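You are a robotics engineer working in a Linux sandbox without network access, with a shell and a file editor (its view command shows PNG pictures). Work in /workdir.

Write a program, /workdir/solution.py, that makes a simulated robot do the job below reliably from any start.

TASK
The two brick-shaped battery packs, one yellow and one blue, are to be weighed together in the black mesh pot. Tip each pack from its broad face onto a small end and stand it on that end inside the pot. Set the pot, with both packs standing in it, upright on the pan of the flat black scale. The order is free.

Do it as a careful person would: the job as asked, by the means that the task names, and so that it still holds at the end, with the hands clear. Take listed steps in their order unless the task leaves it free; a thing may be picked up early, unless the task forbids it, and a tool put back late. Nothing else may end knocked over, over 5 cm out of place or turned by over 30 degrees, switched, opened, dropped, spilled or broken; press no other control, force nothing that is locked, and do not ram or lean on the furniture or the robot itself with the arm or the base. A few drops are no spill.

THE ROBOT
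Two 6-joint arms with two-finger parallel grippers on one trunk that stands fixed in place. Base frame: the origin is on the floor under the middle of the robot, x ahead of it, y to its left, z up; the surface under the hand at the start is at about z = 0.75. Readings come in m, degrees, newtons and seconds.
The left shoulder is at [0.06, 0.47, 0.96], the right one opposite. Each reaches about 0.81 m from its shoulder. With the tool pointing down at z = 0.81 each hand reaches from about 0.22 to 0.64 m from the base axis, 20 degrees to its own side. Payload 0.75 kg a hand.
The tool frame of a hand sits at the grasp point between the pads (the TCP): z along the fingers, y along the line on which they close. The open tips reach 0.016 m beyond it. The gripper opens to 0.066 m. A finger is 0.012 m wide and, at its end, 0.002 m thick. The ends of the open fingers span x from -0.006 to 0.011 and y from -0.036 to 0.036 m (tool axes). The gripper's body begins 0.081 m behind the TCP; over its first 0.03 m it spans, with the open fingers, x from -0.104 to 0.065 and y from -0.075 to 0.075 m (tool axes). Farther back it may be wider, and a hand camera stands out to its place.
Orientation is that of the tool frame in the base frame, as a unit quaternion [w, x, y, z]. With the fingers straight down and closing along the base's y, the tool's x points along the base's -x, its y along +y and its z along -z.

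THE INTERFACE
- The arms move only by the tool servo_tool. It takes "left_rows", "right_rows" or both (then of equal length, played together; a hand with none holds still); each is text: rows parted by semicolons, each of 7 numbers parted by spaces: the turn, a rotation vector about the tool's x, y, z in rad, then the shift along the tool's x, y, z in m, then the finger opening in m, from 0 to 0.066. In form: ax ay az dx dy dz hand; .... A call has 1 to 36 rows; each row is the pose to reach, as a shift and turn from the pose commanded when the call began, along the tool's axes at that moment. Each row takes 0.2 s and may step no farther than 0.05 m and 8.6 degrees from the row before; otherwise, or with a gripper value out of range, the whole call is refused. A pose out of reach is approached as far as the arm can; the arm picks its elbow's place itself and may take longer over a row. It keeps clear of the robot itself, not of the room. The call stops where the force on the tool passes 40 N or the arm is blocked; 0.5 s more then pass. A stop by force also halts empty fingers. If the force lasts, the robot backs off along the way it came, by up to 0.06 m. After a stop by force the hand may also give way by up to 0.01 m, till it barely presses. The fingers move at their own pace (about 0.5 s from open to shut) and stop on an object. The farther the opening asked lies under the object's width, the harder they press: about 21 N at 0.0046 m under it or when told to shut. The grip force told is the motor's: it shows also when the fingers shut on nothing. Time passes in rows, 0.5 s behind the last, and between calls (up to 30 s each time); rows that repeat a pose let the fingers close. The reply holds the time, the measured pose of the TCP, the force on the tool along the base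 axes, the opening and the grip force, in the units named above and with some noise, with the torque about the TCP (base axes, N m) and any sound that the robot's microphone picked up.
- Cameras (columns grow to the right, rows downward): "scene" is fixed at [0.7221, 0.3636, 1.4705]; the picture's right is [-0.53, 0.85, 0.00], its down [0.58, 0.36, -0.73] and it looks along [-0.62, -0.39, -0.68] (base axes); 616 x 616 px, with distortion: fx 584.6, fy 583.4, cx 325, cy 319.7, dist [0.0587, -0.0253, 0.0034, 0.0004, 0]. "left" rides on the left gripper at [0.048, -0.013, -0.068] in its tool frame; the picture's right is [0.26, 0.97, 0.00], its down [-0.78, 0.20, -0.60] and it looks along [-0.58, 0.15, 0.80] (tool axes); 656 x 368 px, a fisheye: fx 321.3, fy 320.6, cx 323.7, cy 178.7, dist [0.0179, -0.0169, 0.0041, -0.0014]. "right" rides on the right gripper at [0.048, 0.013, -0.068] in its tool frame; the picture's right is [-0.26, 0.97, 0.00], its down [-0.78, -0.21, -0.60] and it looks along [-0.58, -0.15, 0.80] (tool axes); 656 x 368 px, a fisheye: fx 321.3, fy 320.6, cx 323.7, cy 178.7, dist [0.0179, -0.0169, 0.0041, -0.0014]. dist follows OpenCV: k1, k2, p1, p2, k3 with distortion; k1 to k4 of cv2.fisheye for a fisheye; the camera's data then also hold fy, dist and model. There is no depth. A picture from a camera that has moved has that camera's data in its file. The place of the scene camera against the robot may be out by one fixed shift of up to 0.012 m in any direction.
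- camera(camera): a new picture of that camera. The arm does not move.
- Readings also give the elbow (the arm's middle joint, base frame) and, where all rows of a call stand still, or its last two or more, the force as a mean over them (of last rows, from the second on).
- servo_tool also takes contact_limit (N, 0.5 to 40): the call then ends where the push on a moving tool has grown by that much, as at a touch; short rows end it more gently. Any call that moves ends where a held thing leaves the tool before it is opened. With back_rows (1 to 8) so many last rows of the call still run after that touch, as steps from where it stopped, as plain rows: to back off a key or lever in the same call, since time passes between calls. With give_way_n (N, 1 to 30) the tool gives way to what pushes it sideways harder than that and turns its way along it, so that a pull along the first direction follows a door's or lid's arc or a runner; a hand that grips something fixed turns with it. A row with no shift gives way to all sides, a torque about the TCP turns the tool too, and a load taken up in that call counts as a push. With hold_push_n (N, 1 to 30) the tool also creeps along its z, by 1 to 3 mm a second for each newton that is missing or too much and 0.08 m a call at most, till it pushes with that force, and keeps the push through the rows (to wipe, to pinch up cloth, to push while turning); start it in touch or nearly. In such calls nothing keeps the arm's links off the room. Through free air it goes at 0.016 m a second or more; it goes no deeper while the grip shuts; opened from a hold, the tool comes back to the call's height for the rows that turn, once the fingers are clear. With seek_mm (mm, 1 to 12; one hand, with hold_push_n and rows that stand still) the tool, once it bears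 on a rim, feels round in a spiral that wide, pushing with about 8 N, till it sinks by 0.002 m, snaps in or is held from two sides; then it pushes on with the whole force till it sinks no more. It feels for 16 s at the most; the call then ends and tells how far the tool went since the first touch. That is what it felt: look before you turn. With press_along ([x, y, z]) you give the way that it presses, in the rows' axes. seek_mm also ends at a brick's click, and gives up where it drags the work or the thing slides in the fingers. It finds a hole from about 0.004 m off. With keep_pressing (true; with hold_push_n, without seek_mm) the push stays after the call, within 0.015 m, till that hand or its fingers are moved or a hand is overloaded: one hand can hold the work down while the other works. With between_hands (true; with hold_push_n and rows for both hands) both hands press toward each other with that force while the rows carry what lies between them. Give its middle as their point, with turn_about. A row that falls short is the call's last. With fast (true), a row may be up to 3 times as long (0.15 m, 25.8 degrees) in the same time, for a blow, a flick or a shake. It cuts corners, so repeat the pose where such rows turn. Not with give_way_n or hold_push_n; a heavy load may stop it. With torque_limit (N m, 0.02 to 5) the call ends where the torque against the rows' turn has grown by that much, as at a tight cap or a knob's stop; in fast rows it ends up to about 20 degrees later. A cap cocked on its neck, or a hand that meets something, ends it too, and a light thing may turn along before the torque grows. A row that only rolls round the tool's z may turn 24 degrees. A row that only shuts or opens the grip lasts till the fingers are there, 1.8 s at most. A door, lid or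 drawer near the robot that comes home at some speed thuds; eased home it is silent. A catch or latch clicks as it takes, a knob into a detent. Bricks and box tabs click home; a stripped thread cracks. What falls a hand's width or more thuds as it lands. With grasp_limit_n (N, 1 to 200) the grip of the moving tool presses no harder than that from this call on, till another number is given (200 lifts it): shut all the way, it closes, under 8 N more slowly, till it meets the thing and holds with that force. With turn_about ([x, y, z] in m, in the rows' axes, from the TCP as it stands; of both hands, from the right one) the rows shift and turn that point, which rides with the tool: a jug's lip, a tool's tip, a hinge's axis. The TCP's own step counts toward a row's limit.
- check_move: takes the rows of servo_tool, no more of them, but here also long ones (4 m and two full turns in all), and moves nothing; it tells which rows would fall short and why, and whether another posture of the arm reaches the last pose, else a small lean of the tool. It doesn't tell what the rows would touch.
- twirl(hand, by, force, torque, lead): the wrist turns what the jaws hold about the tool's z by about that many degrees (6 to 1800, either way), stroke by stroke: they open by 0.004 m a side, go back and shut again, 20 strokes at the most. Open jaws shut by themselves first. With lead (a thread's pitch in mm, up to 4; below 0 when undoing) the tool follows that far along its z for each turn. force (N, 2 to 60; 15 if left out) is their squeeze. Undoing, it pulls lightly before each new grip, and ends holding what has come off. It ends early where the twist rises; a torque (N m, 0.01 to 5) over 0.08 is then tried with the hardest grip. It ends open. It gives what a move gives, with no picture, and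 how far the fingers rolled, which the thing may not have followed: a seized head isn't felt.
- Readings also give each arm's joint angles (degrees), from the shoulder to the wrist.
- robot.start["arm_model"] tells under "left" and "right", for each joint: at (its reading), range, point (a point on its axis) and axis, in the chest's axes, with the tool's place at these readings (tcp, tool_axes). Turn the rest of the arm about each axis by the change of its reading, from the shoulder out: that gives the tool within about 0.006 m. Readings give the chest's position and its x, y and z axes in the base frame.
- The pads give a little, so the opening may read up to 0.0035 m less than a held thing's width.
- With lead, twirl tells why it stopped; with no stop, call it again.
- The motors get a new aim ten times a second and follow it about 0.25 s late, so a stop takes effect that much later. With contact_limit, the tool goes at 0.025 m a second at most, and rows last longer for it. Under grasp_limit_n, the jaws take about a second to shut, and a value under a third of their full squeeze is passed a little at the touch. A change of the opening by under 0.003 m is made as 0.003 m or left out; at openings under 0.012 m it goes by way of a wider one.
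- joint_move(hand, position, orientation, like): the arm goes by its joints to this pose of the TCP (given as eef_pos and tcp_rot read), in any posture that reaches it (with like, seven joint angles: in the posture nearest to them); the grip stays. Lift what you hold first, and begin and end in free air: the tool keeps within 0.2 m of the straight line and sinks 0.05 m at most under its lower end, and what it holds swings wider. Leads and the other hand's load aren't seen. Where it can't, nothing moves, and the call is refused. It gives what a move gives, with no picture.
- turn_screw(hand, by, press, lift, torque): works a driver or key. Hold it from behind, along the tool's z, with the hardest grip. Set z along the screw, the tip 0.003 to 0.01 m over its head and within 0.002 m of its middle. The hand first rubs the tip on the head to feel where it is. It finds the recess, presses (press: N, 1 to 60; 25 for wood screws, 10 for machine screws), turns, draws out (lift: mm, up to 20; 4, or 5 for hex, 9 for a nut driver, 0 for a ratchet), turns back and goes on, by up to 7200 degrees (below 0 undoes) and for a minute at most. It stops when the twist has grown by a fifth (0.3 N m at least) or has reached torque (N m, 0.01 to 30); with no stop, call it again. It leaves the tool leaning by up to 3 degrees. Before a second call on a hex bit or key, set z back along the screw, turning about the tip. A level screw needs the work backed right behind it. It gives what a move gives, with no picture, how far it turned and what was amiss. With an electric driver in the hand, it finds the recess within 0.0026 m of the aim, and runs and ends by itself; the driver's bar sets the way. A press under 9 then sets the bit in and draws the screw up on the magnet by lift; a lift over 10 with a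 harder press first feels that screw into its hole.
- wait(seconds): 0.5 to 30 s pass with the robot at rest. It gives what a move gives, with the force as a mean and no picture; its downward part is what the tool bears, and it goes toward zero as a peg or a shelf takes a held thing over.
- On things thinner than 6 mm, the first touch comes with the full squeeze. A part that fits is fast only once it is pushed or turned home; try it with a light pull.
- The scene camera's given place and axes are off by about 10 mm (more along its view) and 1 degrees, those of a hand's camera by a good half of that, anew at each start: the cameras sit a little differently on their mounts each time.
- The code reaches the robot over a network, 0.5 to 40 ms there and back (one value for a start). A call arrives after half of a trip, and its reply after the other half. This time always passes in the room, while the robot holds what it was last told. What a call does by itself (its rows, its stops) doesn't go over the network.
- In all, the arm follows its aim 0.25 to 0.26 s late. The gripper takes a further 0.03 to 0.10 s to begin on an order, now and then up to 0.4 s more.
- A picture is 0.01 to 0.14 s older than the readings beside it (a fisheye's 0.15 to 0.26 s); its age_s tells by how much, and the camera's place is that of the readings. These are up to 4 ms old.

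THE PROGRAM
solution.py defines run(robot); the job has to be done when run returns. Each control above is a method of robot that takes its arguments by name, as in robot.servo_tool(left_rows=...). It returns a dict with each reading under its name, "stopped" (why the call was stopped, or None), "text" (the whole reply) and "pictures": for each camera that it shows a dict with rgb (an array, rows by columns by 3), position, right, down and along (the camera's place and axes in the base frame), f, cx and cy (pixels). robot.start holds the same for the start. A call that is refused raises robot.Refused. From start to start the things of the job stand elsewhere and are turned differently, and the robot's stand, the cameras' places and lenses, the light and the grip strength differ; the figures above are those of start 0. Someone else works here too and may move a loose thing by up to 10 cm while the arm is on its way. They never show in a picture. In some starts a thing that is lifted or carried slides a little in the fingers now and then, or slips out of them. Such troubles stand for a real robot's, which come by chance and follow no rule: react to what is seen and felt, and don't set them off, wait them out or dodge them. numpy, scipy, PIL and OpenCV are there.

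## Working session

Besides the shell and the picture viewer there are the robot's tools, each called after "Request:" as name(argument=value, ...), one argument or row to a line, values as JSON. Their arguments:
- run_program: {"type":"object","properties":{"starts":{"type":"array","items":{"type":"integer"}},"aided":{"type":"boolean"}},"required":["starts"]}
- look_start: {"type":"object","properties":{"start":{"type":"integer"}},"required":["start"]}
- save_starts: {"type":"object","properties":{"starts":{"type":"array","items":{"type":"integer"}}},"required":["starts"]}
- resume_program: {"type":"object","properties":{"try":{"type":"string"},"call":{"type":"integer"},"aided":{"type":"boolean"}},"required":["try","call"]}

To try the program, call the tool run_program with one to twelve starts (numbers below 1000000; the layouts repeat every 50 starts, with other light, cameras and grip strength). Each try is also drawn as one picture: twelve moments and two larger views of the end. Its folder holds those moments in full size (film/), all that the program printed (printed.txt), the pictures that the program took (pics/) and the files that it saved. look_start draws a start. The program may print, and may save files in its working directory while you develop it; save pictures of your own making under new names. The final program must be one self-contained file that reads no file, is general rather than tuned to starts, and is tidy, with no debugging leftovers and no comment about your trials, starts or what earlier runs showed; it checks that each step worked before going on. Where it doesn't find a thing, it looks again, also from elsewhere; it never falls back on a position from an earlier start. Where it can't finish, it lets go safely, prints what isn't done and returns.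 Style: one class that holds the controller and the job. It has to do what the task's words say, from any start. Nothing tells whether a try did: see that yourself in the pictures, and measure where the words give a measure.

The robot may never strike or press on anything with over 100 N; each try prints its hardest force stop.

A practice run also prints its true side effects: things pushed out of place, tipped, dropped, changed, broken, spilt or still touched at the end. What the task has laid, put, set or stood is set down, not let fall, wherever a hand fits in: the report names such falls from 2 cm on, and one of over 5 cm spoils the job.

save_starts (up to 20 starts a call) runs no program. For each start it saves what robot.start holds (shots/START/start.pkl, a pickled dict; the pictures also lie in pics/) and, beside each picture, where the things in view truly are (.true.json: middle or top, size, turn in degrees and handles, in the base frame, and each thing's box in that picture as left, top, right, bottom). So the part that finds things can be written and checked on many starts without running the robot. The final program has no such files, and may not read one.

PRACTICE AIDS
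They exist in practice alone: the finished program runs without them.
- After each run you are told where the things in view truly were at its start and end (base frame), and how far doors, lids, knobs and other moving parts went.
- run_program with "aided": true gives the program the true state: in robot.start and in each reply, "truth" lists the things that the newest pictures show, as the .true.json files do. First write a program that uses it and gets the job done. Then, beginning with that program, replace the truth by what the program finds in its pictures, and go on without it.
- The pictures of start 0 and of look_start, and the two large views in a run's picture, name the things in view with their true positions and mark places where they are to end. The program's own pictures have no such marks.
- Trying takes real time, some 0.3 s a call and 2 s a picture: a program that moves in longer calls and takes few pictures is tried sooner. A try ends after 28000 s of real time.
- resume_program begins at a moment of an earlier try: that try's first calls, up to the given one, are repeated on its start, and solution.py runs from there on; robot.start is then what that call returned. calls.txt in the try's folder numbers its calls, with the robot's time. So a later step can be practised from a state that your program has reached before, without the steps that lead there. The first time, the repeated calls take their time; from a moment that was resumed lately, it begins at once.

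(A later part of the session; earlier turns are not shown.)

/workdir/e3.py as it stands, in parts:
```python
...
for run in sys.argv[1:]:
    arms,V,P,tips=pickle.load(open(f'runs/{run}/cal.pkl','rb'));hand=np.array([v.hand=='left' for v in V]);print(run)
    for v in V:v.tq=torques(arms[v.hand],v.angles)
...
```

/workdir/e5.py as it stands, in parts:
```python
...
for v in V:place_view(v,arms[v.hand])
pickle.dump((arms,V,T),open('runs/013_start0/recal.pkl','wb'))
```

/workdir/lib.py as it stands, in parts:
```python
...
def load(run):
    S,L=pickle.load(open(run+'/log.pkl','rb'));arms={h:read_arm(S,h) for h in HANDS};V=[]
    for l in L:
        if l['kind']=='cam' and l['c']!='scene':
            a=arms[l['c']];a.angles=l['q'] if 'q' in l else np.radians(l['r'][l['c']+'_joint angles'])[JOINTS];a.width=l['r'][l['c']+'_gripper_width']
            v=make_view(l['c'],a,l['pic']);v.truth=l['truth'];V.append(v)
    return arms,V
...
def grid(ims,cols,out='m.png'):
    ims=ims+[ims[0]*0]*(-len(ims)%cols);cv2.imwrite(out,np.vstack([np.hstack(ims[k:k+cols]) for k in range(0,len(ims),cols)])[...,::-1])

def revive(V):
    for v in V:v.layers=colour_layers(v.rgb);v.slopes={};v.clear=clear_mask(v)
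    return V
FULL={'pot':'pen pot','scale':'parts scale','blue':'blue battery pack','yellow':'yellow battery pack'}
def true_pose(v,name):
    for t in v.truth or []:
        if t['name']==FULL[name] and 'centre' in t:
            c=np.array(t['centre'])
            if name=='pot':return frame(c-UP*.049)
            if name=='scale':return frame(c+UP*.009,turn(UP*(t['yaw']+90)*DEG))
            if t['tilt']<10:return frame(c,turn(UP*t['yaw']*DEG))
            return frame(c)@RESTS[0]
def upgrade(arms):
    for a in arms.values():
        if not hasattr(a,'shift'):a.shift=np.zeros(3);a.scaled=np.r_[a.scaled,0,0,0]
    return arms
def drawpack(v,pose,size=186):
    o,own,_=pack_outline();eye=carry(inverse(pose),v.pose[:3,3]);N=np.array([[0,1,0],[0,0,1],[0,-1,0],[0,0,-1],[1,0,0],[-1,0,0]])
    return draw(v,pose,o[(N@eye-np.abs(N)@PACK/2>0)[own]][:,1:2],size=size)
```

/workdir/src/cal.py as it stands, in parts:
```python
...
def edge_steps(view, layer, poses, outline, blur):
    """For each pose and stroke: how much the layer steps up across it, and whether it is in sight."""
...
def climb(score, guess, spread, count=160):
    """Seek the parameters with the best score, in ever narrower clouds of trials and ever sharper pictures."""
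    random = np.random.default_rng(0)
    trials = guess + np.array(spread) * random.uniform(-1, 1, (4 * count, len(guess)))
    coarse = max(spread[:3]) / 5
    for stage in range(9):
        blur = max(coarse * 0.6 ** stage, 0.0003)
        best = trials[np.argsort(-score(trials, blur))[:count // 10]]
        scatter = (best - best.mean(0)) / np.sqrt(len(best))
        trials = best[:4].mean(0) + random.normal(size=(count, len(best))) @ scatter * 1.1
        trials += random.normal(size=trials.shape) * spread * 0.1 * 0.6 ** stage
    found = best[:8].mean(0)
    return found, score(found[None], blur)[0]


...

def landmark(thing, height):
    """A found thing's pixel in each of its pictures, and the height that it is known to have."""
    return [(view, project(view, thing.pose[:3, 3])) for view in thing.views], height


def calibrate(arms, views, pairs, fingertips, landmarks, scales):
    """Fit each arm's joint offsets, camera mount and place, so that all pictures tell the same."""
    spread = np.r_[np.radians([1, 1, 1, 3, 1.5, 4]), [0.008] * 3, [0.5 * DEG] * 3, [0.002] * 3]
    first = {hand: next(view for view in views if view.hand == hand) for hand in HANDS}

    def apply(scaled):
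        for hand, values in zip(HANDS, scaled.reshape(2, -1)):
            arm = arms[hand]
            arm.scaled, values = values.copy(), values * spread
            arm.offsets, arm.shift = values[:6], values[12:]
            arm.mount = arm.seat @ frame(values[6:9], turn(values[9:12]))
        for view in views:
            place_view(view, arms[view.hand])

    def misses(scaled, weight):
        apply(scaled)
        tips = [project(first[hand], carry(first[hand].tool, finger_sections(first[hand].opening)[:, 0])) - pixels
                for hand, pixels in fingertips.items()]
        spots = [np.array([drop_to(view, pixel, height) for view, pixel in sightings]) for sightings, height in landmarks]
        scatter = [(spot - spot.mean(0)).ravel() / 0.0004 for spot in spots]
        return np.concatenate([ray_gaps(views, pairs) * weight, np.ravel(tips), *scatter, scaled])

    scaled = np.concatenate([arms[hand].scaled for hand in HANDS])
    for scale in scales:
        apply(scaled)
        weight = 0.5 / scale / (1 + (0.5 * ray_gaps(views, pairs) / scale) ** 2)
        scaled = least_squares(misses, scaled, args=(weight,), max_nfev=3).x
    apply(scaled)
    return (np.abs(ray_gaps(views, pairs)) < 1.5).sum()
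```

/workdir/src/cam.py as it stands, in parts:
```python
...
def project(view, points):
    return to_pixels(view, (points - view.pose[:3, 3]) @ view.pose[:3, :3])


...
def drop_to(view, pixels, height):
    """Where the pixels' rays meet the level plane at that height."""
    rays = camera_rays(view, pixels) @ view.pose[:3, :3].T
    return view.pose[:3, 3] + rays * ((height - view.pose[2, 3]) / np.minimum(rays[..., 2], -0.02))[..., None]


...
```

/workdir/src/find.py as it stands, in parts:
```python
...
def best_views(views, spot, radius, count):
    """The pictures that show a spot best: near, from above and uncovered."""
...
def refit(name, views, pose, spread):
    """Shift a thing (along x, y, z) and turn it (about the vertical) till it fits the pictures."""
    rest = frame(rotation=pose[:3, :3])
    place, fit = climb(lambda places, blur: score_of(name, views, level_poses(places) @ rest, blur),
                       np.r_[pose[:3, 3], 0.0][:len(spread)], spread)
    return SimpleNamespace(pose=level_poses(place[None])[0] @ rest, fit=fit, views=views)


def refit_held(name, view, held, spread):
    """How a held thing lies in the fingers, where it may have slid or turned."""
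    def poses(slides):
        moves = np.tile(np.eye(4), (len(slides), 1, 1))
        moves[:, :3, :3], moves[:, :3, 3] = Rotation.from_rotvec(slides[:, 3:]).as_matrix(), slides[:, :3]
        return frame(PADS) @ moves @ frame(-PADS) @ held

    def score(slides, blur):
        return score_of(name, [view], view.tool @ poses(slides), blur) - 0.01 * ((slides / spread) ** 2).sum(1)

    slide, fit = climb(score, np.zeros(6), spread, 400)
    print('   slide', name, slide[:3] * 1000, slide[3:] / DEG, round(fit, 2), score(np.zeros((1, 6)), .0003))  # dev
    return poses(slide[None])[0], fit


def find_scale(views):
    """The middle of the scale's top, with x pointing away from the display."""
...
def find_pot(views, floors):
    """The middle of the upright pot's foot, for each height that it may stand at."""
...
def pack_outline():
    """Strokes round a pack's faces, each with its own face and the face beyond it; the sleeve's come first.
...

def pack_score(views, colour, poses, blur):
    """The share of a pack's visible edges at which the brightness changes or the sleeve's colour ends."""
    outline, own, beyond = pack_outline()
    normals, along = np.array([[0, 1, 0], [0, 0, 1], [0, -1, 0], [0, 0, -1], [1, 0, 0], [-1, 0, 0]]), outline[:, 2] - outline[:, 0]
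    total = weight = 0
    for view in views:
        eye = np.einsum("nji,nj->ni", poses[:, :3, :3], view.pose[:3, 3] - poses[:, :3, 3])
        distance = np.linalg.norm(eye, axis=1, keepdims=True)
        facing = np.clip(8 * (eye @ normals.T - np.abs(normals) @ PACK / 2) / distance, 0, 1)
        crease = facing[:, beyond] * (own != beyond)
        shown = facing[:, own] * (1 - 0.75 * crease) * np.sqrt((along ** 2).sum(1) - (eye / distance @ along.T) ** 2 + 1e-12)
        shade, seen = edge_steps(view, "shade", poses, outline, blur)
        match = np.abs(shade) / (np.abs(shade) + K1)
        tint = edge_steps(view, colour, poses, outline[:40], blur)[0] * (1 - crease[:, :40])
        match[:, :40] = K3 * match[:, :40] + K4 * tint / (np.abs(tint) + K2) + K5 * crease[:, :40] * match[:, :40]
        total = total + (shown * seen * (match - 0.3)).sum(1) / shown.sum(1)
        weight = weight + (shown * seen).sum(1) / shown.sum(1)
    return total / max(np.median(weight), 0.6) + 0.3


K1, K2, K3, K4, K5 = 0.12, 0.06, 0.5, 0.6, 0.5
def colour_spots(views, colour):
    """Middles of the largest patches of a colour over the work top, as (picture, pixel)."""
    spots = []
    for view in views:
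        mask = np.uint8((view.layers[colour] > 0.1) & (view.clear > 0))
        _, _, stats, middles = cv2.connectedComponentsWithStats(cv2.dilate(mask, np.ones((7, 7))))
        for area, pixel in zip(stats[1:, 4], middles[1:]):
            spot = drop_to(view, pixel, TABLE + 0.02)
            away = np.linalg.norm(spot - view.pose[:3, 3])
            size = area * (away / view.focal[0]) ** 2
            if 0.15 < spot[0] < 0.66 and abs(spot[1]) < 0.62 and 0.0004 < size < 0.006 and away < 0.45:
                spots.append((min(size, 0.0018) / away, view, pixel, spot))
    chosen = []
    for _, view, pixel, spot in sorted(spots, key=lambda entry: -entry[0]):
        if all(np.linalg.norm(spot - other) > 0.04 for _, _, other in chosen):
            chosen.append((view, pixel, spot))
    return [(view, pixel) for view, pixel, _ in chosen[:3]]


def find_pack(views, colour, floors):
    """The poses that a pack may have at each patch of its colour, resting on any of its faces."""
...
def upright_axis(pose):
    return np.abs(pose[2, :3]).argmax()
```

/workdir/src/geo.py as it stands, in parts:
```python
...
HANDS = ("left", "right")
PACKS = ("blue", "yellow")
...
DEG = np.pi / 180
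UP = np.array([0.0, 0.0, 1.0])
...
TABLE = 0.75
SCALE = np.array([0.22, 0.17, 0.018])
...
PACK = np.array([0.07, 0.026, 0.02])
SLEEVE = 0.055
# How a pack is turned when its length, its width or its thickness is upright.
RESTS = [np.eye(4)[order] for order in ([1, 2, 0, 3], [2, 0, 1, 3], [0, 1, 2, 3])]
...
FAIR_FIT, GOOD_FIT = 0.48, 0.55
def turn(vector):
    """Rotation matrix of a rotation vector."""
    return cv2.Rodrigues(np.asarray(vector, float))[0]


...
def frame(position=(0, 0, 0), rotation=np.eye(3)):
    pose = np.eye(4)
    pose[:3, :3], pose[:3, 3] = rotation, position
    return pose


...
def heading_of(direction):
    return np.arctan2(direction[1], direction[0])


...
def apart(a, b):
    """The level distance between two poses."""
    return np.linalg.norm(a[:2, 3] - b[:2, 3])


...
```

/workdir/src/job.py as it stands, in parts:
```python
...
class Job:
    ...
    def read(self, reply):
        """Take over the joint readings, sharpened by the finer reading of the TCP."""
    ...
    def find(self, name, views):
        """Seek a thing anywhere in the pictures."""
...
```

View /workdir/m.png

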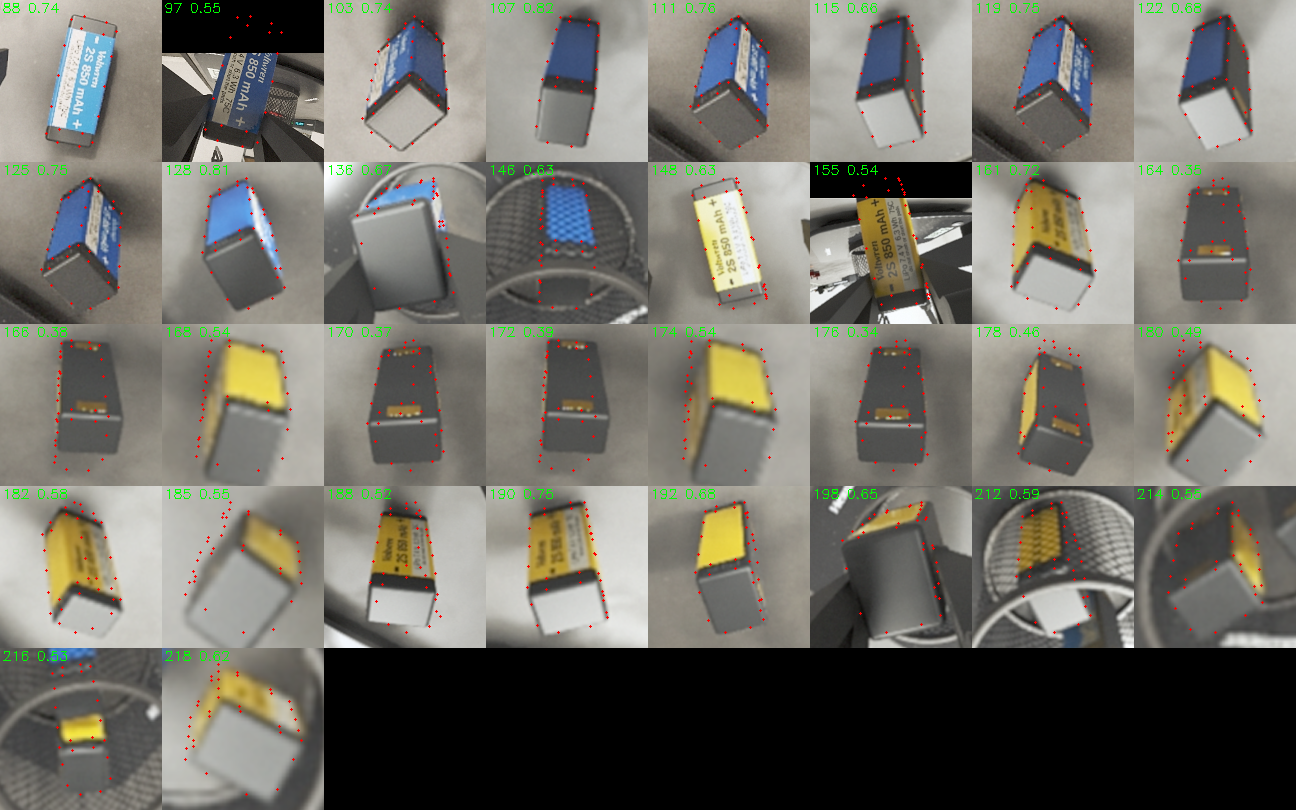

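```bash
cd /workdir; python - <<'E'
import re
s=open('src/find.py').read()
a=s.index('def pack_score');b=s.index('def colour_spots')
s=s[:a]+'''def pack_score(views, colour, poses, blur):
    """The share of a pack's visible edges at which the brightness changes or the sleeve's colour ends.

    The sleeve leaves one of the two broad faces black; the better of both readings counts.
    """
    outline, own, beyond = pack_outline()
    along, black = outline[:, 2] - outline[:, 0], np.reshape([1, 3], (2, 1, 1))
    sleeve = np.arange(len(outline)) < SLEEVE_STROKES
    total = weight = 0
    for view in views:
        eye = np.einsum("nji,nj->ni", poses[:, :3, :3], view.pose[:3, 3] - poses[:, :3, 3])
        distance = np.linalg.norm(eye, axis=1, keepdims=True)
        facing = np.clip(8 * (eye @ FACES.T - np.abs(FACES) @ PACK / 2) / distance, 0, 1)
        crease = facing[:, beyond] * (own != beyond)
        length = np.sqrt((along ** 2).sum(1) - (eye / distance @ along.T) ** 2 + 1e-12)
        shown = facing[:, own] * (1 - 0.75 * crease) * length * ((own != black) | (beyond != black))
        shade, seen = edge_steps(view, "shade", poses, outline, blur)
        tint = np.zeros_like(shade)
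        tint[:, sleeve] = edge_steps(view, colour, poses, outline[sleeve], blur)[0]
        shade, tint = np.abs(shade) / (np.abs(shade) + K1), tint / (np.abs(tint) + K2)
        border = sleeve * (own != black) * (1 - crease * (beyond != black))
        match = shade * K5 + border * (K4 * tint - (K5 - K3) * shade)
        total = total + (shown * seen * (match - 0.3)).sum(2) / shown.sum(2)
        weight = weight + (shown * seen).sum(2) / shown.sum(2)
    return total.max(0) / max(np.median(weight), 0.6) + 0.3


K1, K2, K3, K4, K5 = 0.12, 0.06, 0.5, 0.6, 0.9
'''+s[b:]
open('src/find.py','w').write(s)
s=open('src/geo.py').read()
s=s.replace("SLEEVE = 0.055\n","SLEEVE, SLEEVE_STROKES = 0.055, 40\nFACES = np.array([[0, 1, 0], [0, 0, 1], [0, -1, 0], [0, 0, -1], [1, 0, 0], [-1, 0, 0]])\n")
open('src/geo.py','w').write(s)
E
cat > e4.py <<'E'
exec(open('lib.py').read())
arms,V,T=pickle.load(open('runs/013_start0/recal.pkl','rb'));ims=[];done=set()
for tag,name,pose,fit,ns in T:
    if name in PACKS and tag in('confirm',) and ns[0] not in done and ns[0]<220:
        done.add(ns[0]);v=revive([next(v for v in V if v.n==ns[0])])[0];tp=true_pose(v,name)
        if tp is None:continue
        p=frame(tp[:3,3]+[.003,0,0],tp[:3,:3]);t=time.time()
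        r=refit(name,[v],p,[.008,.008,0,1.6]);r=refit(name,[v],r.pose,[.003,.003,0,.15]);r2=refit(name,[v],r.pose,[.003,.003,.004,.15])
        tt=[t for t in v.truth if t['name']==FULL[name]][0]
        print(v.n,name,v.hand,(r.pose[:3,3]-tp[:3,3])*1000,'%.2f'%(r.fit),'yaw %.0f'%(heading_of(r.pose[:3,2] if upright_axis(r.pose)==0 else r.pose[:3,0])/DEG%180),'true',tt['yaw'],tt['tilt'],(r2.pose[:3,3]-tp[:3,3])*1000,'%.2f'%r2.fit)
        im=drawpack(v,r.pose,162);cv2.putText(im,'%d %.2f'%(v.n,r.fit),(2,12),0,.45,(0,255,0));ims.append(im)
print(tt)
grid(ims,8)
E
python e4.py
```

```text
88 blue left [ 0.42 -1.03 -0.  ] 0.67 yaw 90 true -90.0 0 [ 0.59 -0.81 -1.89] 0.71
103 blue left [ 2.13 -0.28  0.  ] 0.68 yaw 81 true 170.0 90 [ 1.19 -0.82 -2.13] 0.70
107 blue right [5.76 0.65 0.  ] 0.70 yaw 81 true 170.0 90 [ 2.68  1.36 -5.73] 0.78
111 blue left [ 0.55 -0.05  0.  ] 0.71 yaw 80 true 170.0 90 [ 1.71 -1.76 -3.14] 0.73
115 blue right [ 5.39 -0.21  0.  ] 0.66 yaw 78 true 170.0 90 [ 1.63  1.98 -7.75] 0.74
119 blue left [ 0.67 -0.08  0.  ] 0.70 yaw 82 true 170.0 90 [ 2.09 -1.78 -3.99] 0.72
122 blue right [ 5.36 -0.22  0.  ] 0.66 yaw 77 true 170.0 90 [ 2.79  1.17 -5.18] 0.71
125 blue left [ 0.56 -0.09  0.  ] 0.70 yaw 81 true 170.0 90 [ 2.   -2.16 -4.2 ] 0.72
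128 blue right [0.91 2.92 0.  ] 0.73 yaw 79 true 170.0 90 [ 2.31  1.89 -4.22] 0.76
146 blue right [ 1.82  3.47 -0.  ] 0.60 yaw 50 true 159.0 90 [ 2.46  2.48 -2.97] 0.62
148 yellow right [2.45 1.36 0.  ] 0.66 yaw 41 true -138.0 0 [ 2.44  1.3  -0.37] 0.66
161 yellow right [ 4.93 -0.26  0.  ] 0.67 yaw 120 true 119.0 90 [ 3.59  0.57 -2.74] 0.68
164 yellow right [2.74 3.   0.  ] 0.62 yaw 120 true 119.0 90 [ 3.99  0.66 -4.02] 0.67
166 yellow right [2.08 2.88 0.  ] 0.65 yaw 120 true 119.0 90 [ 3.96  0.43 -4.56] 0.68
168 yellow right [ 2.88 -0.1   0.  ] 0.70 yaw 119 true 119.0 90 [ 3.26  0.39 -1.77] 0.71
170 yellow right [3.13 3.24 0.  ] 0.62 yaw 121 true 119.0 90 [ 4.18  0.57 -4.36] 0.69
172 yellow right [2.24 3.12 0.  ] 0.64 yaw 119 true 119.0 90 [ 4.12  0.66 -4.55] 0.68
174 yellow right [ 3.27 -0.52  0.  ] 0.67 yaw 122 true 119.0 90 [ 3.9   0.27 -3.18] 0.67
176 yellow right [3.07 3.26 0.  ] 0.60 yaw 121 true 119.0 90 [ 4.33  0.52 -4.03] 0.68
178 yellow right [1.27 2.36 0.  ] 0.64 yaw 121 true 119.0 90 [ 4.61  0.13 -5.21] 0.69
180 yellow right [3.35 0.13 0.  ] 0.65 yaw 120 true 119.0 90 [ 3.36  0.19 -0.19] 0.65
182 yellow right [ 5.31 -0.38  0.  ] 0.68 yaw 120 true 119.0 90 [ 1.28  1.66 -5.58] 0.70
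185 yellow right [3.82 1.27 0.  ] 0.64 yaw 118 true 119.0 90 [ 3.64  1.08 -1.39] 0.64
188 yellow right [ 4.78 -0.38  0.  ] 0.69 yaw 117 true 119.0 90 [ 3.69  0.9  -2.87] 0.73
190 yellow right [ 4.1  -0.66  0.  ] 0.71 yaw 116 true 119.0 90 [ 3.81  1.42 -3.9 ] 0.71
192 yellow right [1.81 0.59 0.  ] 0.63 yaw 119 true 119.0 90 [ 4.7   0.74 -5.39] 0.68
212 yellow right [ 3.07 -0.59 -0.  ] 0.59 yaw 41 true 95.0 90 [ 2.73  2.17 -5.55] 0.61
214 yellow right [1.16 2.02 0.  ] 0.57 yaw 35 true 95.0 90 [ 4.55  2.31 -8.89] 0.59
216 yellow right [ 1.74  5.61 -0.  ] 0.49 yaw 45 true 95.0 90 [0.28 7.22 2.95] 0.50
218 yellow right [2.66 3.55 0.  ] 0.58 yaw 38 true 95.0 90 [ 2.49  3.27 -1.99] 0.58
{'name': 'yellow battery pack', 'centre': [0.391, -0.148, 0.807], 'size': [0.07, 0.026, 0.02], 'yaw': 95.0, 'tilt': 90, 'foot_top_z': [0.772, 0.842]}
```

View /workdir/m.png

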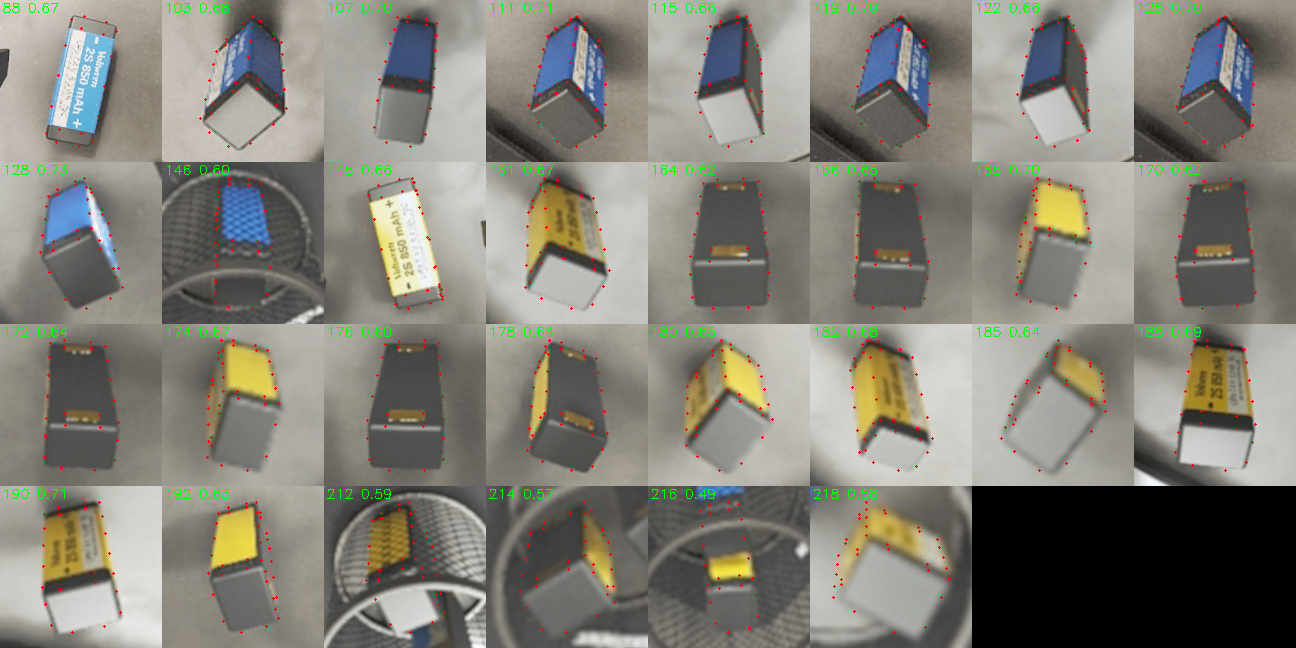

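```bash
cd /workdir; python - <<'E'
s=open('src/cal.py').read()
a=s.index('def landmark');b=s.index('def calibrate')
s=s[:a]+s[b:]
open('src/cal.py','w').write(s)
s=open('src/find.py').read()
a=s.index('def refit_held')
s=s[:a]+'''def landmark(name, pose, views):
    """The pixels at which each hand's near pictures show a thing on the work top, and the height it is known to have."""
    height, sightings = TABLE + {"scale": SCALE[2], "pot": 0.0}.get(name, PACK[2] / 2), []
    for hand in HANDS:
        near = best_views([view for view in views if view.hand == hand
                           and np.linalg.norm(view.pose[:3, 3] - pose[:3, 3]) < 0.33], pose[:3, 3], 0.03, 5)
        seen = near and refit(name, near, pose, [0.006, 0.006, 0.006, 0.05])
        if seen and seen.fit > GOOD_FIT and abs(seen.pose[2, 3] - height) < 0.009:
            sightings += [(view, project(view, seen.pose[:3, 3])) for view in near]
    return sightings, height


'''+s[a:]
open('src/find.py','w').write(s)
s=open('src/cal.py').read()
s=s.replace("for view, pixel in sightings]) for sightings, height in landmarks]","for view, pixel in sightings])\n                 for sightings, height in landmarks if sightings]")
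open('src/cal.py','w').write(s)
E
cat > e6.py <<'E'
exec(open('lib.py').read())
def report(V):
    for name in FULL:
        tp=next(p for p in (true_pose(v,name) for v in V) if p is not None);o=''
        for h in HANDS:
            near=best_views([v for v in V if v.hand==h],tp[:3,3],.03,4)
            if near and np.linalg.norm(near[0].pose[:3,3]-tp[:3,3])<.33:
                r=refit(name,near,tp,[.008,.008,.008,.05]);o+=' %s %s %.2f'%(h,np.round((r.pose[:3,3]-tp[:3,3])*1000,1),r.fit)
        print('   ',name,o)
for run in sys.argv[1:]:
    arms,V,P,tips=pickle.load(open(f'runs/{run}/cal.pkl','rb'));upgrade(arms);revive(V)
    calibrate(arms,V,P,tips,[],(1.5,1));print(run);report(V);t=time.time()
    L=[]
    for name in FULL:
        f=find_scale(V) if name=='scale' else find_pot(V,(TABLE,TABLE+.018)) if name=='pot' else find_pack(V,name,lambda *a:[TABLE])
        f.sort(key=lambda t:-t.fit);tp=next(p for p in (true_pose(v,name) for v in V) if p is not None)
        print(name,[(round(t.fit,2),int(upright_axis(t.pose)),int(apart(t.pose,tp)*1000)) for t in f[:5]],'%.0fs'%(time.time()-t))
        L.append(landmark(name,f[0].pose,V))
    print([len(l[0]) for l in L]);calibrate(arms,V,P,tips,L,(1,.7));report(V);print({h:a.shift*1000 for h,a in arms.items()},'%.0fs'%(time.time()-t))
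E
python e6.py 014_start0 014_start5 014_start14 | sed 's/np.float64//g'
```

```text
014_start0
    pot  left [1.8 0.3 1.4] 0.79
    scale  left [3.  2.1 0. ] 0.81 right [ 3.1  0.3 -1.4] 0.78
    blue  left [ 0.2  0.  -1.8] 0.70
    yellow  right [ 2.9  1.9 -3.9] 0.64
pot [((0.75), 2, 1), ((0.6), 2, 8)] 4s
scale [((0.78), 2, 2)] 6s
blue [((0.52), 1, 6), ((0.42), 2, 455), ((0.4), 2, 328), ((0.38), 0, 442), ((0.37), 0, 12)] 10s
yellow [((0.69), 2, 2), ((0.42), 1, 4), ((0.35), 0, 11)] 12s
[6, 10, 5, 5]
    pot  left [1.8 0.2 2.1] 0.79
    scale  left [2.9 1.7 0.7] 0.81 right [ 2.6  0.4 -0.2] 0.78
    blue  left [ 0.6 -0.1 -0.6] 0.70
    yellow  right [ 2.7  2.  -2.6] 0.64
{'left': array([0.01, 2.27, 1.04]), 'right': array([-0.01, -2.27,  1.66])} 16s
014_start5
    pot  left [-0.6  1.4  1.8] 0.76
    scale  left [-3.7  1.7  0.5] 0.78 right [-2.7 -1.1 -0.2] 0.78
    blue  left [ 0.7 -1.1 -2.1] 0.72
    yellow  right [-5.3 -0.7  1.9] 0.74
pot [((0.74), 2, 1), ((0.51), 2, 7)] 3s
scale [((0.76), 2, 2)] 5s
blue [((0.72), 2, 1), ((0.56), 1, 6), ((0.47), 2, 357), ((0.44), 0, 350), ((0.39), 2, 342)] 10s
yellow [((0.74), 2, 5), ((0.46), 1, 5), ((0.41), 0, 17), ((0.36), 2, 430), ((0.35), 0, 433)] 14s
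[5, 5, 5, 5]
    pot  left [-1.3  1.6  1.6] 0.77
    scale  left [-4.   1.7  0.7] 0.78 right [-2.8 -1.1 -0.6] 0.78
    blue  left [ 0.6 -1.  -1.3] 0.72
    yellow  right [-5.4 -0.6  1.2] 0.74
{'left': array([-0.79,  0.44, -1.11]), 'right': array([ 0.79, -0.44,  0.81])} 17s
014_start14
    pot  left [2.5 5.6 2.1] 0.68 right [1.1 5.1 2.2] 0.73
    scale  left [3.6 4.8 0.1] 0.77 right [3.8 4.7 0.1] 0.74
    blue  left [1.2 4.3 1. ] 0.75
    yellow  right [5.7 4.2 0.7] 0.73
pot [((0.67), 2, 6), ((0.47), 2, 12)] 3s
scale [((0.7), 2, 6)] 5s
blue [((0.76), 2, 4), ((0.51), 1, 2), ((0.39), 0, 10), ((0.38), 2, 410), ((0.32), 0, 389)] 9s
yellow [((0.74), 2, 7), ((0.5), 1, 8), ((0.39), 0, 20)] 10s
[6, 10, 5, 5]
    pot  left [2.6 5.4 1.1] 0.67 right [0.6 5.1 1.7] 0.74
    scale  left [ 3.6  4.5 -0.6] 0.77 right [ 3.6  4.8 -0.4] 0.73
    blue  left [ 1.2  4.2 -0.1] 0.75
    yellow  right [5.5 4.3 0.4] 0.73
{'left': array([ 0.1 ,  0.21, -1.08]), 'right': array([-0.1 , -0.21, -0.58])} 14s
```

```bash
cd /workdir; cat > e7.py <<'E'
exec(open('lib.py').read())
arms,V,P,tips=pickle.load(open(f'runs/014_start0/cal.pkl','rb'));upgrade(arms);revive(V);ims=[]
name='blue';tp=next(p for p in (true_pose(v,name) for v in V) if p is not None)
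for v,px in colour_spots(V,name):print(v.n,(drop_to(v,px,TABLE+.01)-tp[:3,3])*1000)
view,pixel=colour_spots(V,name)[0]
others = best_views(V, drop_to(view, pixel, TABLE + 0.02), 0.025, 3)
near = [view] + [other for other in others if other is not view][:2]
r=refit(name,near,tp,[.003,.003,.003,.1]);print(r.fit)
for v in near:ims.append(drawpack(v,r.pose));ims.append(cv2.resize(np.uint8(np.dstack([v.layers[name]*600]*3)),(186,186)))
guess = frame(drop_to(view, pixel, TABLE+.01))
for yaw in range(0,180,20):
    rough = refit(name, near, guess@frame(rotation=turn(UP*yaw*DEG)), [0.012, 0.012, 0.002, np.pi / 2]);print(yaw,rough.fit,(rough.pose[:3,3]-tp[:3,3])*1000,heading_of(rough.pose[:3,0])/DEG)
for b in(.004,.0024,.0012,.0006):print(b,pack_score(near,name,np.array([r.pose@frame((d,0,0)) for d in(0,.004,.008)]+[r.pose@frame((0,d,0)) for d in(.002,.004,.008)]+[r.pose@frame(rotation=turn(UP*d)) for d in(.1,.2,.4)]),b))
grid(ims,6)
E
python e7.py
```

```text
65 [-0.05  0.72  0.  ]
60 [ 308.14 -328.96    0.  ]
47 [203.74 276.55   0.  ]
0.7155952568339587
0 0.6623675933838261 [ 0.43 -0.58  0.59] -89.46842893404174
20 0.7132259268604368 [ 0.04 -1.14 -1.65] 90.5664884341625
40 0.7154605256801985 [ 0.   -1.19 -2.2 ] 90.59742982252166
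60 0.7156196902914913 [ 0.01 -1.2  -2.29] 90.62108937442237
80 0.7156863913133904 [ 0.01 -1.21 -2.32] 90.5722532231546
100 0.7155418345935542 [ 0.   -1.21 -2.27] 90.6472693611394
120 0.715431023989217 [ 0.   -1.21 -2.27] 90.58841757087903
140 0.7156606563480302 [ 0.01 -1.2  -2.27] 90.57393333787427
160 0.7156555785963061 [ 0.02 -1.21 -2.23] 90.60504770183493
0.004 [0.69 0.69 0.63 0.66 0.64 0.61 0.67 0.66 0.58]
0.0024 [0.72 0.66 0.61 0.6  0.49 0.57 0.63 0.56 0.5 ]
0.0012 [0.74 0.57 0.55 0.59 0.43 0.5  0.57 0.46 0.41]
0.0006 [0.73 0.53 0.52 0.54 0.36 0.45 0.51 0.39 0.35]
```

View /workdir/m.png

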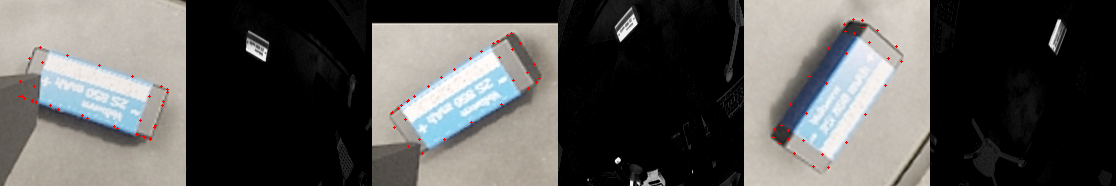

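```bash
cd /workdir; python - <<'E'
s=open('src/cal.py').read()
s=s.replace("""[:count // 10]]
""","""[:count // 10]]
        best = best[(np.abs(best - best[0]) <= spread).all(1)]
""")
open('src/cal.py','w').write(s)
E
python e6.py 014_start0 | sed 's/np.float64//g' | grep -v '^    '; cat sim.py; cat d4.py; sed -n 1,200p runs/013_start0/printed.txt | grep -v '^   home' | cut -c1-170 | tail -42
```

```text
014_start0
pot [((0.75), 2, 1), ((0.6), 2, 8)] 4s
scale [((0.78), 2, 2)] 6s
blue [((0.72), 2, 0), ((0.52), 1, 6), ((0.42), 2, 455), ((0.4), 2, 333), ((0.38), 0, 14)] 10s
yellow [((0.69), 2, 2), ((0.42), 1, 4), ((0.37), 0, 10)] 12s
[6, 10, 5, 5]
{'left': array([ 0.01,  2.44, -0.25]), 'right': array([-0.01, -2.44,  1.74])} 16s
"""kinematic dry run of the planner on true layouts"""
import os,sys,json,io,contextlib
os.environ['PARTS']='geo cam cal find job'
exec(open('lib.py').read())
class L:
    def thing(*a):pass
    def view(*a):pass
LOG=L()
def layout(k):
    T={}
    for f in glob.glob(f'shots/{k}/pics/*.true.json'):
        d=json.load(open(f))
        for t in (d if isinstance(d,list) else d.get('things')):
            if 'centre' in t:T[t['name'],tuple(t['centre'])]=t
    return list(T.values())
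class Dry(Job):
    def __init__(s,k,move=None):
        start=pickle.load(open(f'shots/{k}/start.pkl','rb'))
        Job.__init__(s,SimpleNamespace(start=start));s.rows=0;s.plans=[];s.true={}
        for t in layout(k):
            c=np.array(t['centre']);n=t['name'];R=turn(UP*t.get('yaw',0)*DEG)
            if n=='pen pot':s.true['pot']=frame(c-UP*.049)
            elif n=='parts scale':s.true['scale']=frame(c+UP*.009,turn(UP*(t['yaw']+90)*DEG))
            elif n.endswith('battery pack') and n.split()[0] in PACKS:s.true[n.split()[0]]=frame(c,R)
            elif 'size' in t and len(t['size'])==3 and c[0]>.2:
                stamp(s.clutter,carry(frame(c,R),np.array(list(itertools.product((-.5,.5),(-.5,.5),(0,))))*t['size']),1)
        s.clutter[:,int(.66/CELL):]=1;s.clutter[:int(.18/CELL)]=1;s.clutter[int(1.42/CELL):]=1
        if move:move(s)
    def survey(s):
        s.things={n:SimpleNamespace(pose=p,fit=1,views=[]) for n,p in s.true.items()}
        for h,a in s.arms.items():a.angles=reach(a,survey_pose(h,*SURVEY[-1]));a.aim=a.angles.copy()
    def follow(s,paths,rest=False,**k):
        for h,p in paths.items():
            a=s.arms[h];a.angles=np.array(p[-1]);a.aim=a.angles.copy();s.rows+=len(p)
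    def grip(s,h,o):
        a=s.arms[h];a.opening=o;a.width=o if o>0 else s.cur.grasp.width
    def look(s,h):return SimpleNamespace(tool=s.where(h),hand=h,pose=s.where(h)@s.arms[h].mount)
    def confirm(s,n,v,*a):s.unsure.discard(n);return True
    def pick(s,p):
        s.cur=p;s.plans.append('%s:%s%s %.1f'%(p.name,p.hand[0],'T' if p.tipping else 'I' if p.goal.in_pot else '',p.cost)+('(%d,%d)'%tuple(p.goal.foot[:2]*1000) if not p.goal.in_pot else ''));Job.pick(s,p)
hiding=lambda v,t:v
def refit_held(name,view,held,spread):return held,1
if __name__=='__main__':
  for k in (map(int,sys.argv[1:]) if len(sys.argv)>1 else range(30)):
    t=time.time();j=Dry(k);o=io.StringIO()
    if len(j.true)<4:print(k,'missing',set(['pot','scale','blue','yellow'])-set(j.true));continue
    with contextlib.redirect_stdout(o):j.run()
    print(k,'OK ' if all(j.is_in_pot(n) for n in PACKS) else 'BAD',' | '.join(j.plans),j.rows,'%.0fs'%(time.time()-t),[l for l in o.getvalue().splitlines() if 'Setback' in l or 'not done' in l.lower()],flush=True)
exec(open('lib.py').read())
ims=[]
for run in sys.argv[1:]:
    arms,V,T,M,C=pickle.load(open(f'runs/{run}/job.pkl','rb'))
    plan=floor_plan(TABLE+.005,.002);tot=0;w=1e-3
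    for v in V[:24]:
        v.clear=clear_mask(v);px=project(v,plan);s=sample(v.clear,px)*np.clip(3*(v.pose[2,3]-TABLE)/np.linalg.norm(plan-v.pose[:3,3],axis=-1)-1.5,0,1)**3
        tot=tot+sample(v.rgb,px)*s[...,None];w=w+s
    im=np.uint8((tot/w[...,None]/255)**.7*255)
    c=C[(np.int32((plan[...,1]+.8)/.004),np.int32(plan[...,0]/.004))]>0
    im2=im.copy();im2[c,0]=np.minimum(im2[c,0].astype(int)+70,255)
    ims+=[np.rot90(im2[::-1],1)[:,::-1]]
grid(ims,2)
  #174 t383 confirm yellow [ 404 -266  756] up 0 fit 0.64 err [  4.   15.8 -28.3] tilt 90
   plan yellow ('right', 0.6, array([ 0.38, -0.12,  0.78]), 139, -14)
  #176 t389 confirm yellow [ 403 -275  757] up 0 fit 0.15 err [  2.6   6.1 -27.4] tilt 90
Setback: the yellow isn't where it was
  #178 t393 confirm yellow [ 399 -270  768] up 0 fit 0.29 err [ -2.   11.2 -16.3] tilt 90
  #178 t393 find [0.25 0.21] yellow [ 404 -275  783] up 0 fit 0.42 err [ 3.1  7.  -1.8] tilt 90
  #180 t399 confirm yellow [ 401 -269  766] up 0 fit 0.54 err [  0.8  12.7 -18.3] tilt 90
  #180 t399 find [0.22 0.15] yellow [ 398 -269  791] up 0 fit 0.45 err [-2.6 13.   6.8] tilt 90
  #182 t404 confirm yellow [ 394 -268  771] up 0 fit 0.39 err [ -6.2  13.8 -13. ] tilt 90
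  #182 t404 find [0.21 0.13] yellow [ 400 -271  785] up 0 fit 0.46 err [-0.7 10.7  0.4] tilt 90
  #185 t417 confirm yellow [ 399 -274  754] up 0 fit 0.58 err [ -1.8   7.8 -30.3] tilt 90
   plan yellow ('right', 0.31, array([ 0.38, -0.12,  0.78]), 139, -14)
  #188 t428 confirm yellow [ 394 -265  756] up 0 fit 0.44 err [ -6.4  16.4 -28.2] tilt 90
  #188 t428 find [0.35 0.27] yellow [ 400 -270  783] up 0 fit 0.59 err [-0.5 11.7 -1.6] tilt 90
Setback: the yellow has moved
  #190 t432 confirm yellow [ 400 -270  783] up 0 fit 0.61 err [-0.7 11.3 -1.2] tilt 90
   plan yellow ('right', 0.35, array([ 0.38, -0.12,  0.78]), 139, -14)
  #192 t437 confirm yellow [ 402 -272  780] up 0 fit 0.71 err [ 1.1  9.6 -4. ] tilt 90
   gripped 0.0192
   slide yellow [ 0.3  -0.02  3.41] [1.2  0.95 1.86] 0.55 [0.08]
  #198 t450 held yellow [ 378 -123  919] up 0 fit 0.55 err [-4.9 12.2 -8. ] tilt 91
  #198 t450 confirm pot [ 364 -112  772] up 2 fit 0.55 err [-5.  10.4  4.5] tilt 0
   set [-0.54 -0.54  1.66] 0.0192
  #212 t472 confirm yellow [ 386 -137  807] up 0 fit 0.41 err [-4.1 10.5  0.7] tilt 90
  #212 t472 find [0.26 0.17] yellow [ 386 -135  802] up 0 fit 0.41 err [-4.1 12.8 -4.2] tilt 90
  #214 t478 confirm yellow [ 378 -115  814] up 0 fit 0.39 err [-12.1  32.6   7.8] tilt 90
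  #214 t478 find [0.18 0.13] yellow [ 387 -132  803] up 0 fit 0.23 err [-3.1 15.  -3.2] tilt 90
  #216 t483 confirm yellow [ 380 -128  817] up 0 fit 0.41 err [-10.   19.2  10.2] tilt 90
  #216 t483 find [0.21 0.13] yellow [ 386 -135  805] up 0 fit 0.35 err [-4.6 12.  -2. ] tilt 90
  #218 t488 confirm yellow [ 381 -132  801] up 0 fit 0.53 err [-9.9 15.8 -5.6] tilt 90
  #218 t488 find [0.21 0.13] yellow [ 386 -135  805] up 0 fit 0.35 err [-4.6 12.  -2. ] tilt 90
  #255 t547 find [0.17 0.11] yellow [ 388 -134  804] up 0 fit 0.36 err [-2.6 13.4 -2.4] tilt 90
Setback: the yellow is not to be seen
  #257 t552 confirm yellow [ 374 -112  814] up 0 fit 0.35 err [-16.3  35.3   7.3] tilt 90
  #259 t558 confirm yellow [ 390 -134  806] up 0 fit 0.37 err [-0.2 13.7 -0.3] tilt 90
  #262 t567 confirm yellow [ 382 -130  814] up 0 fit 0.41 err [-8.7 17.6  7.3] tilt 90
  #262 t567 find [0.18 0.11] yellow [ 386 -135  807] up 0 fit 0.28 err [-5.  12.2  0.8] tilt 90
  #264 t572 confirm yellow [ 380 -131  803] up 0 fit 0.55 err [-10.1  16.2  -3.7] tilt 90
  #264 t572 find [0.18 0.11] yellow [ 386 -135  807] up 0 fit 0.28 err [-5.  12.2  0.8] tilt 90
  #301 t630 find [0.2 0.1] yellow [ 388 -134  805] up 0 fit 0.33 err [-2.3 13.3 -1.8] tilt 90
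Setback: the yellow is not to be seen
Done.
```

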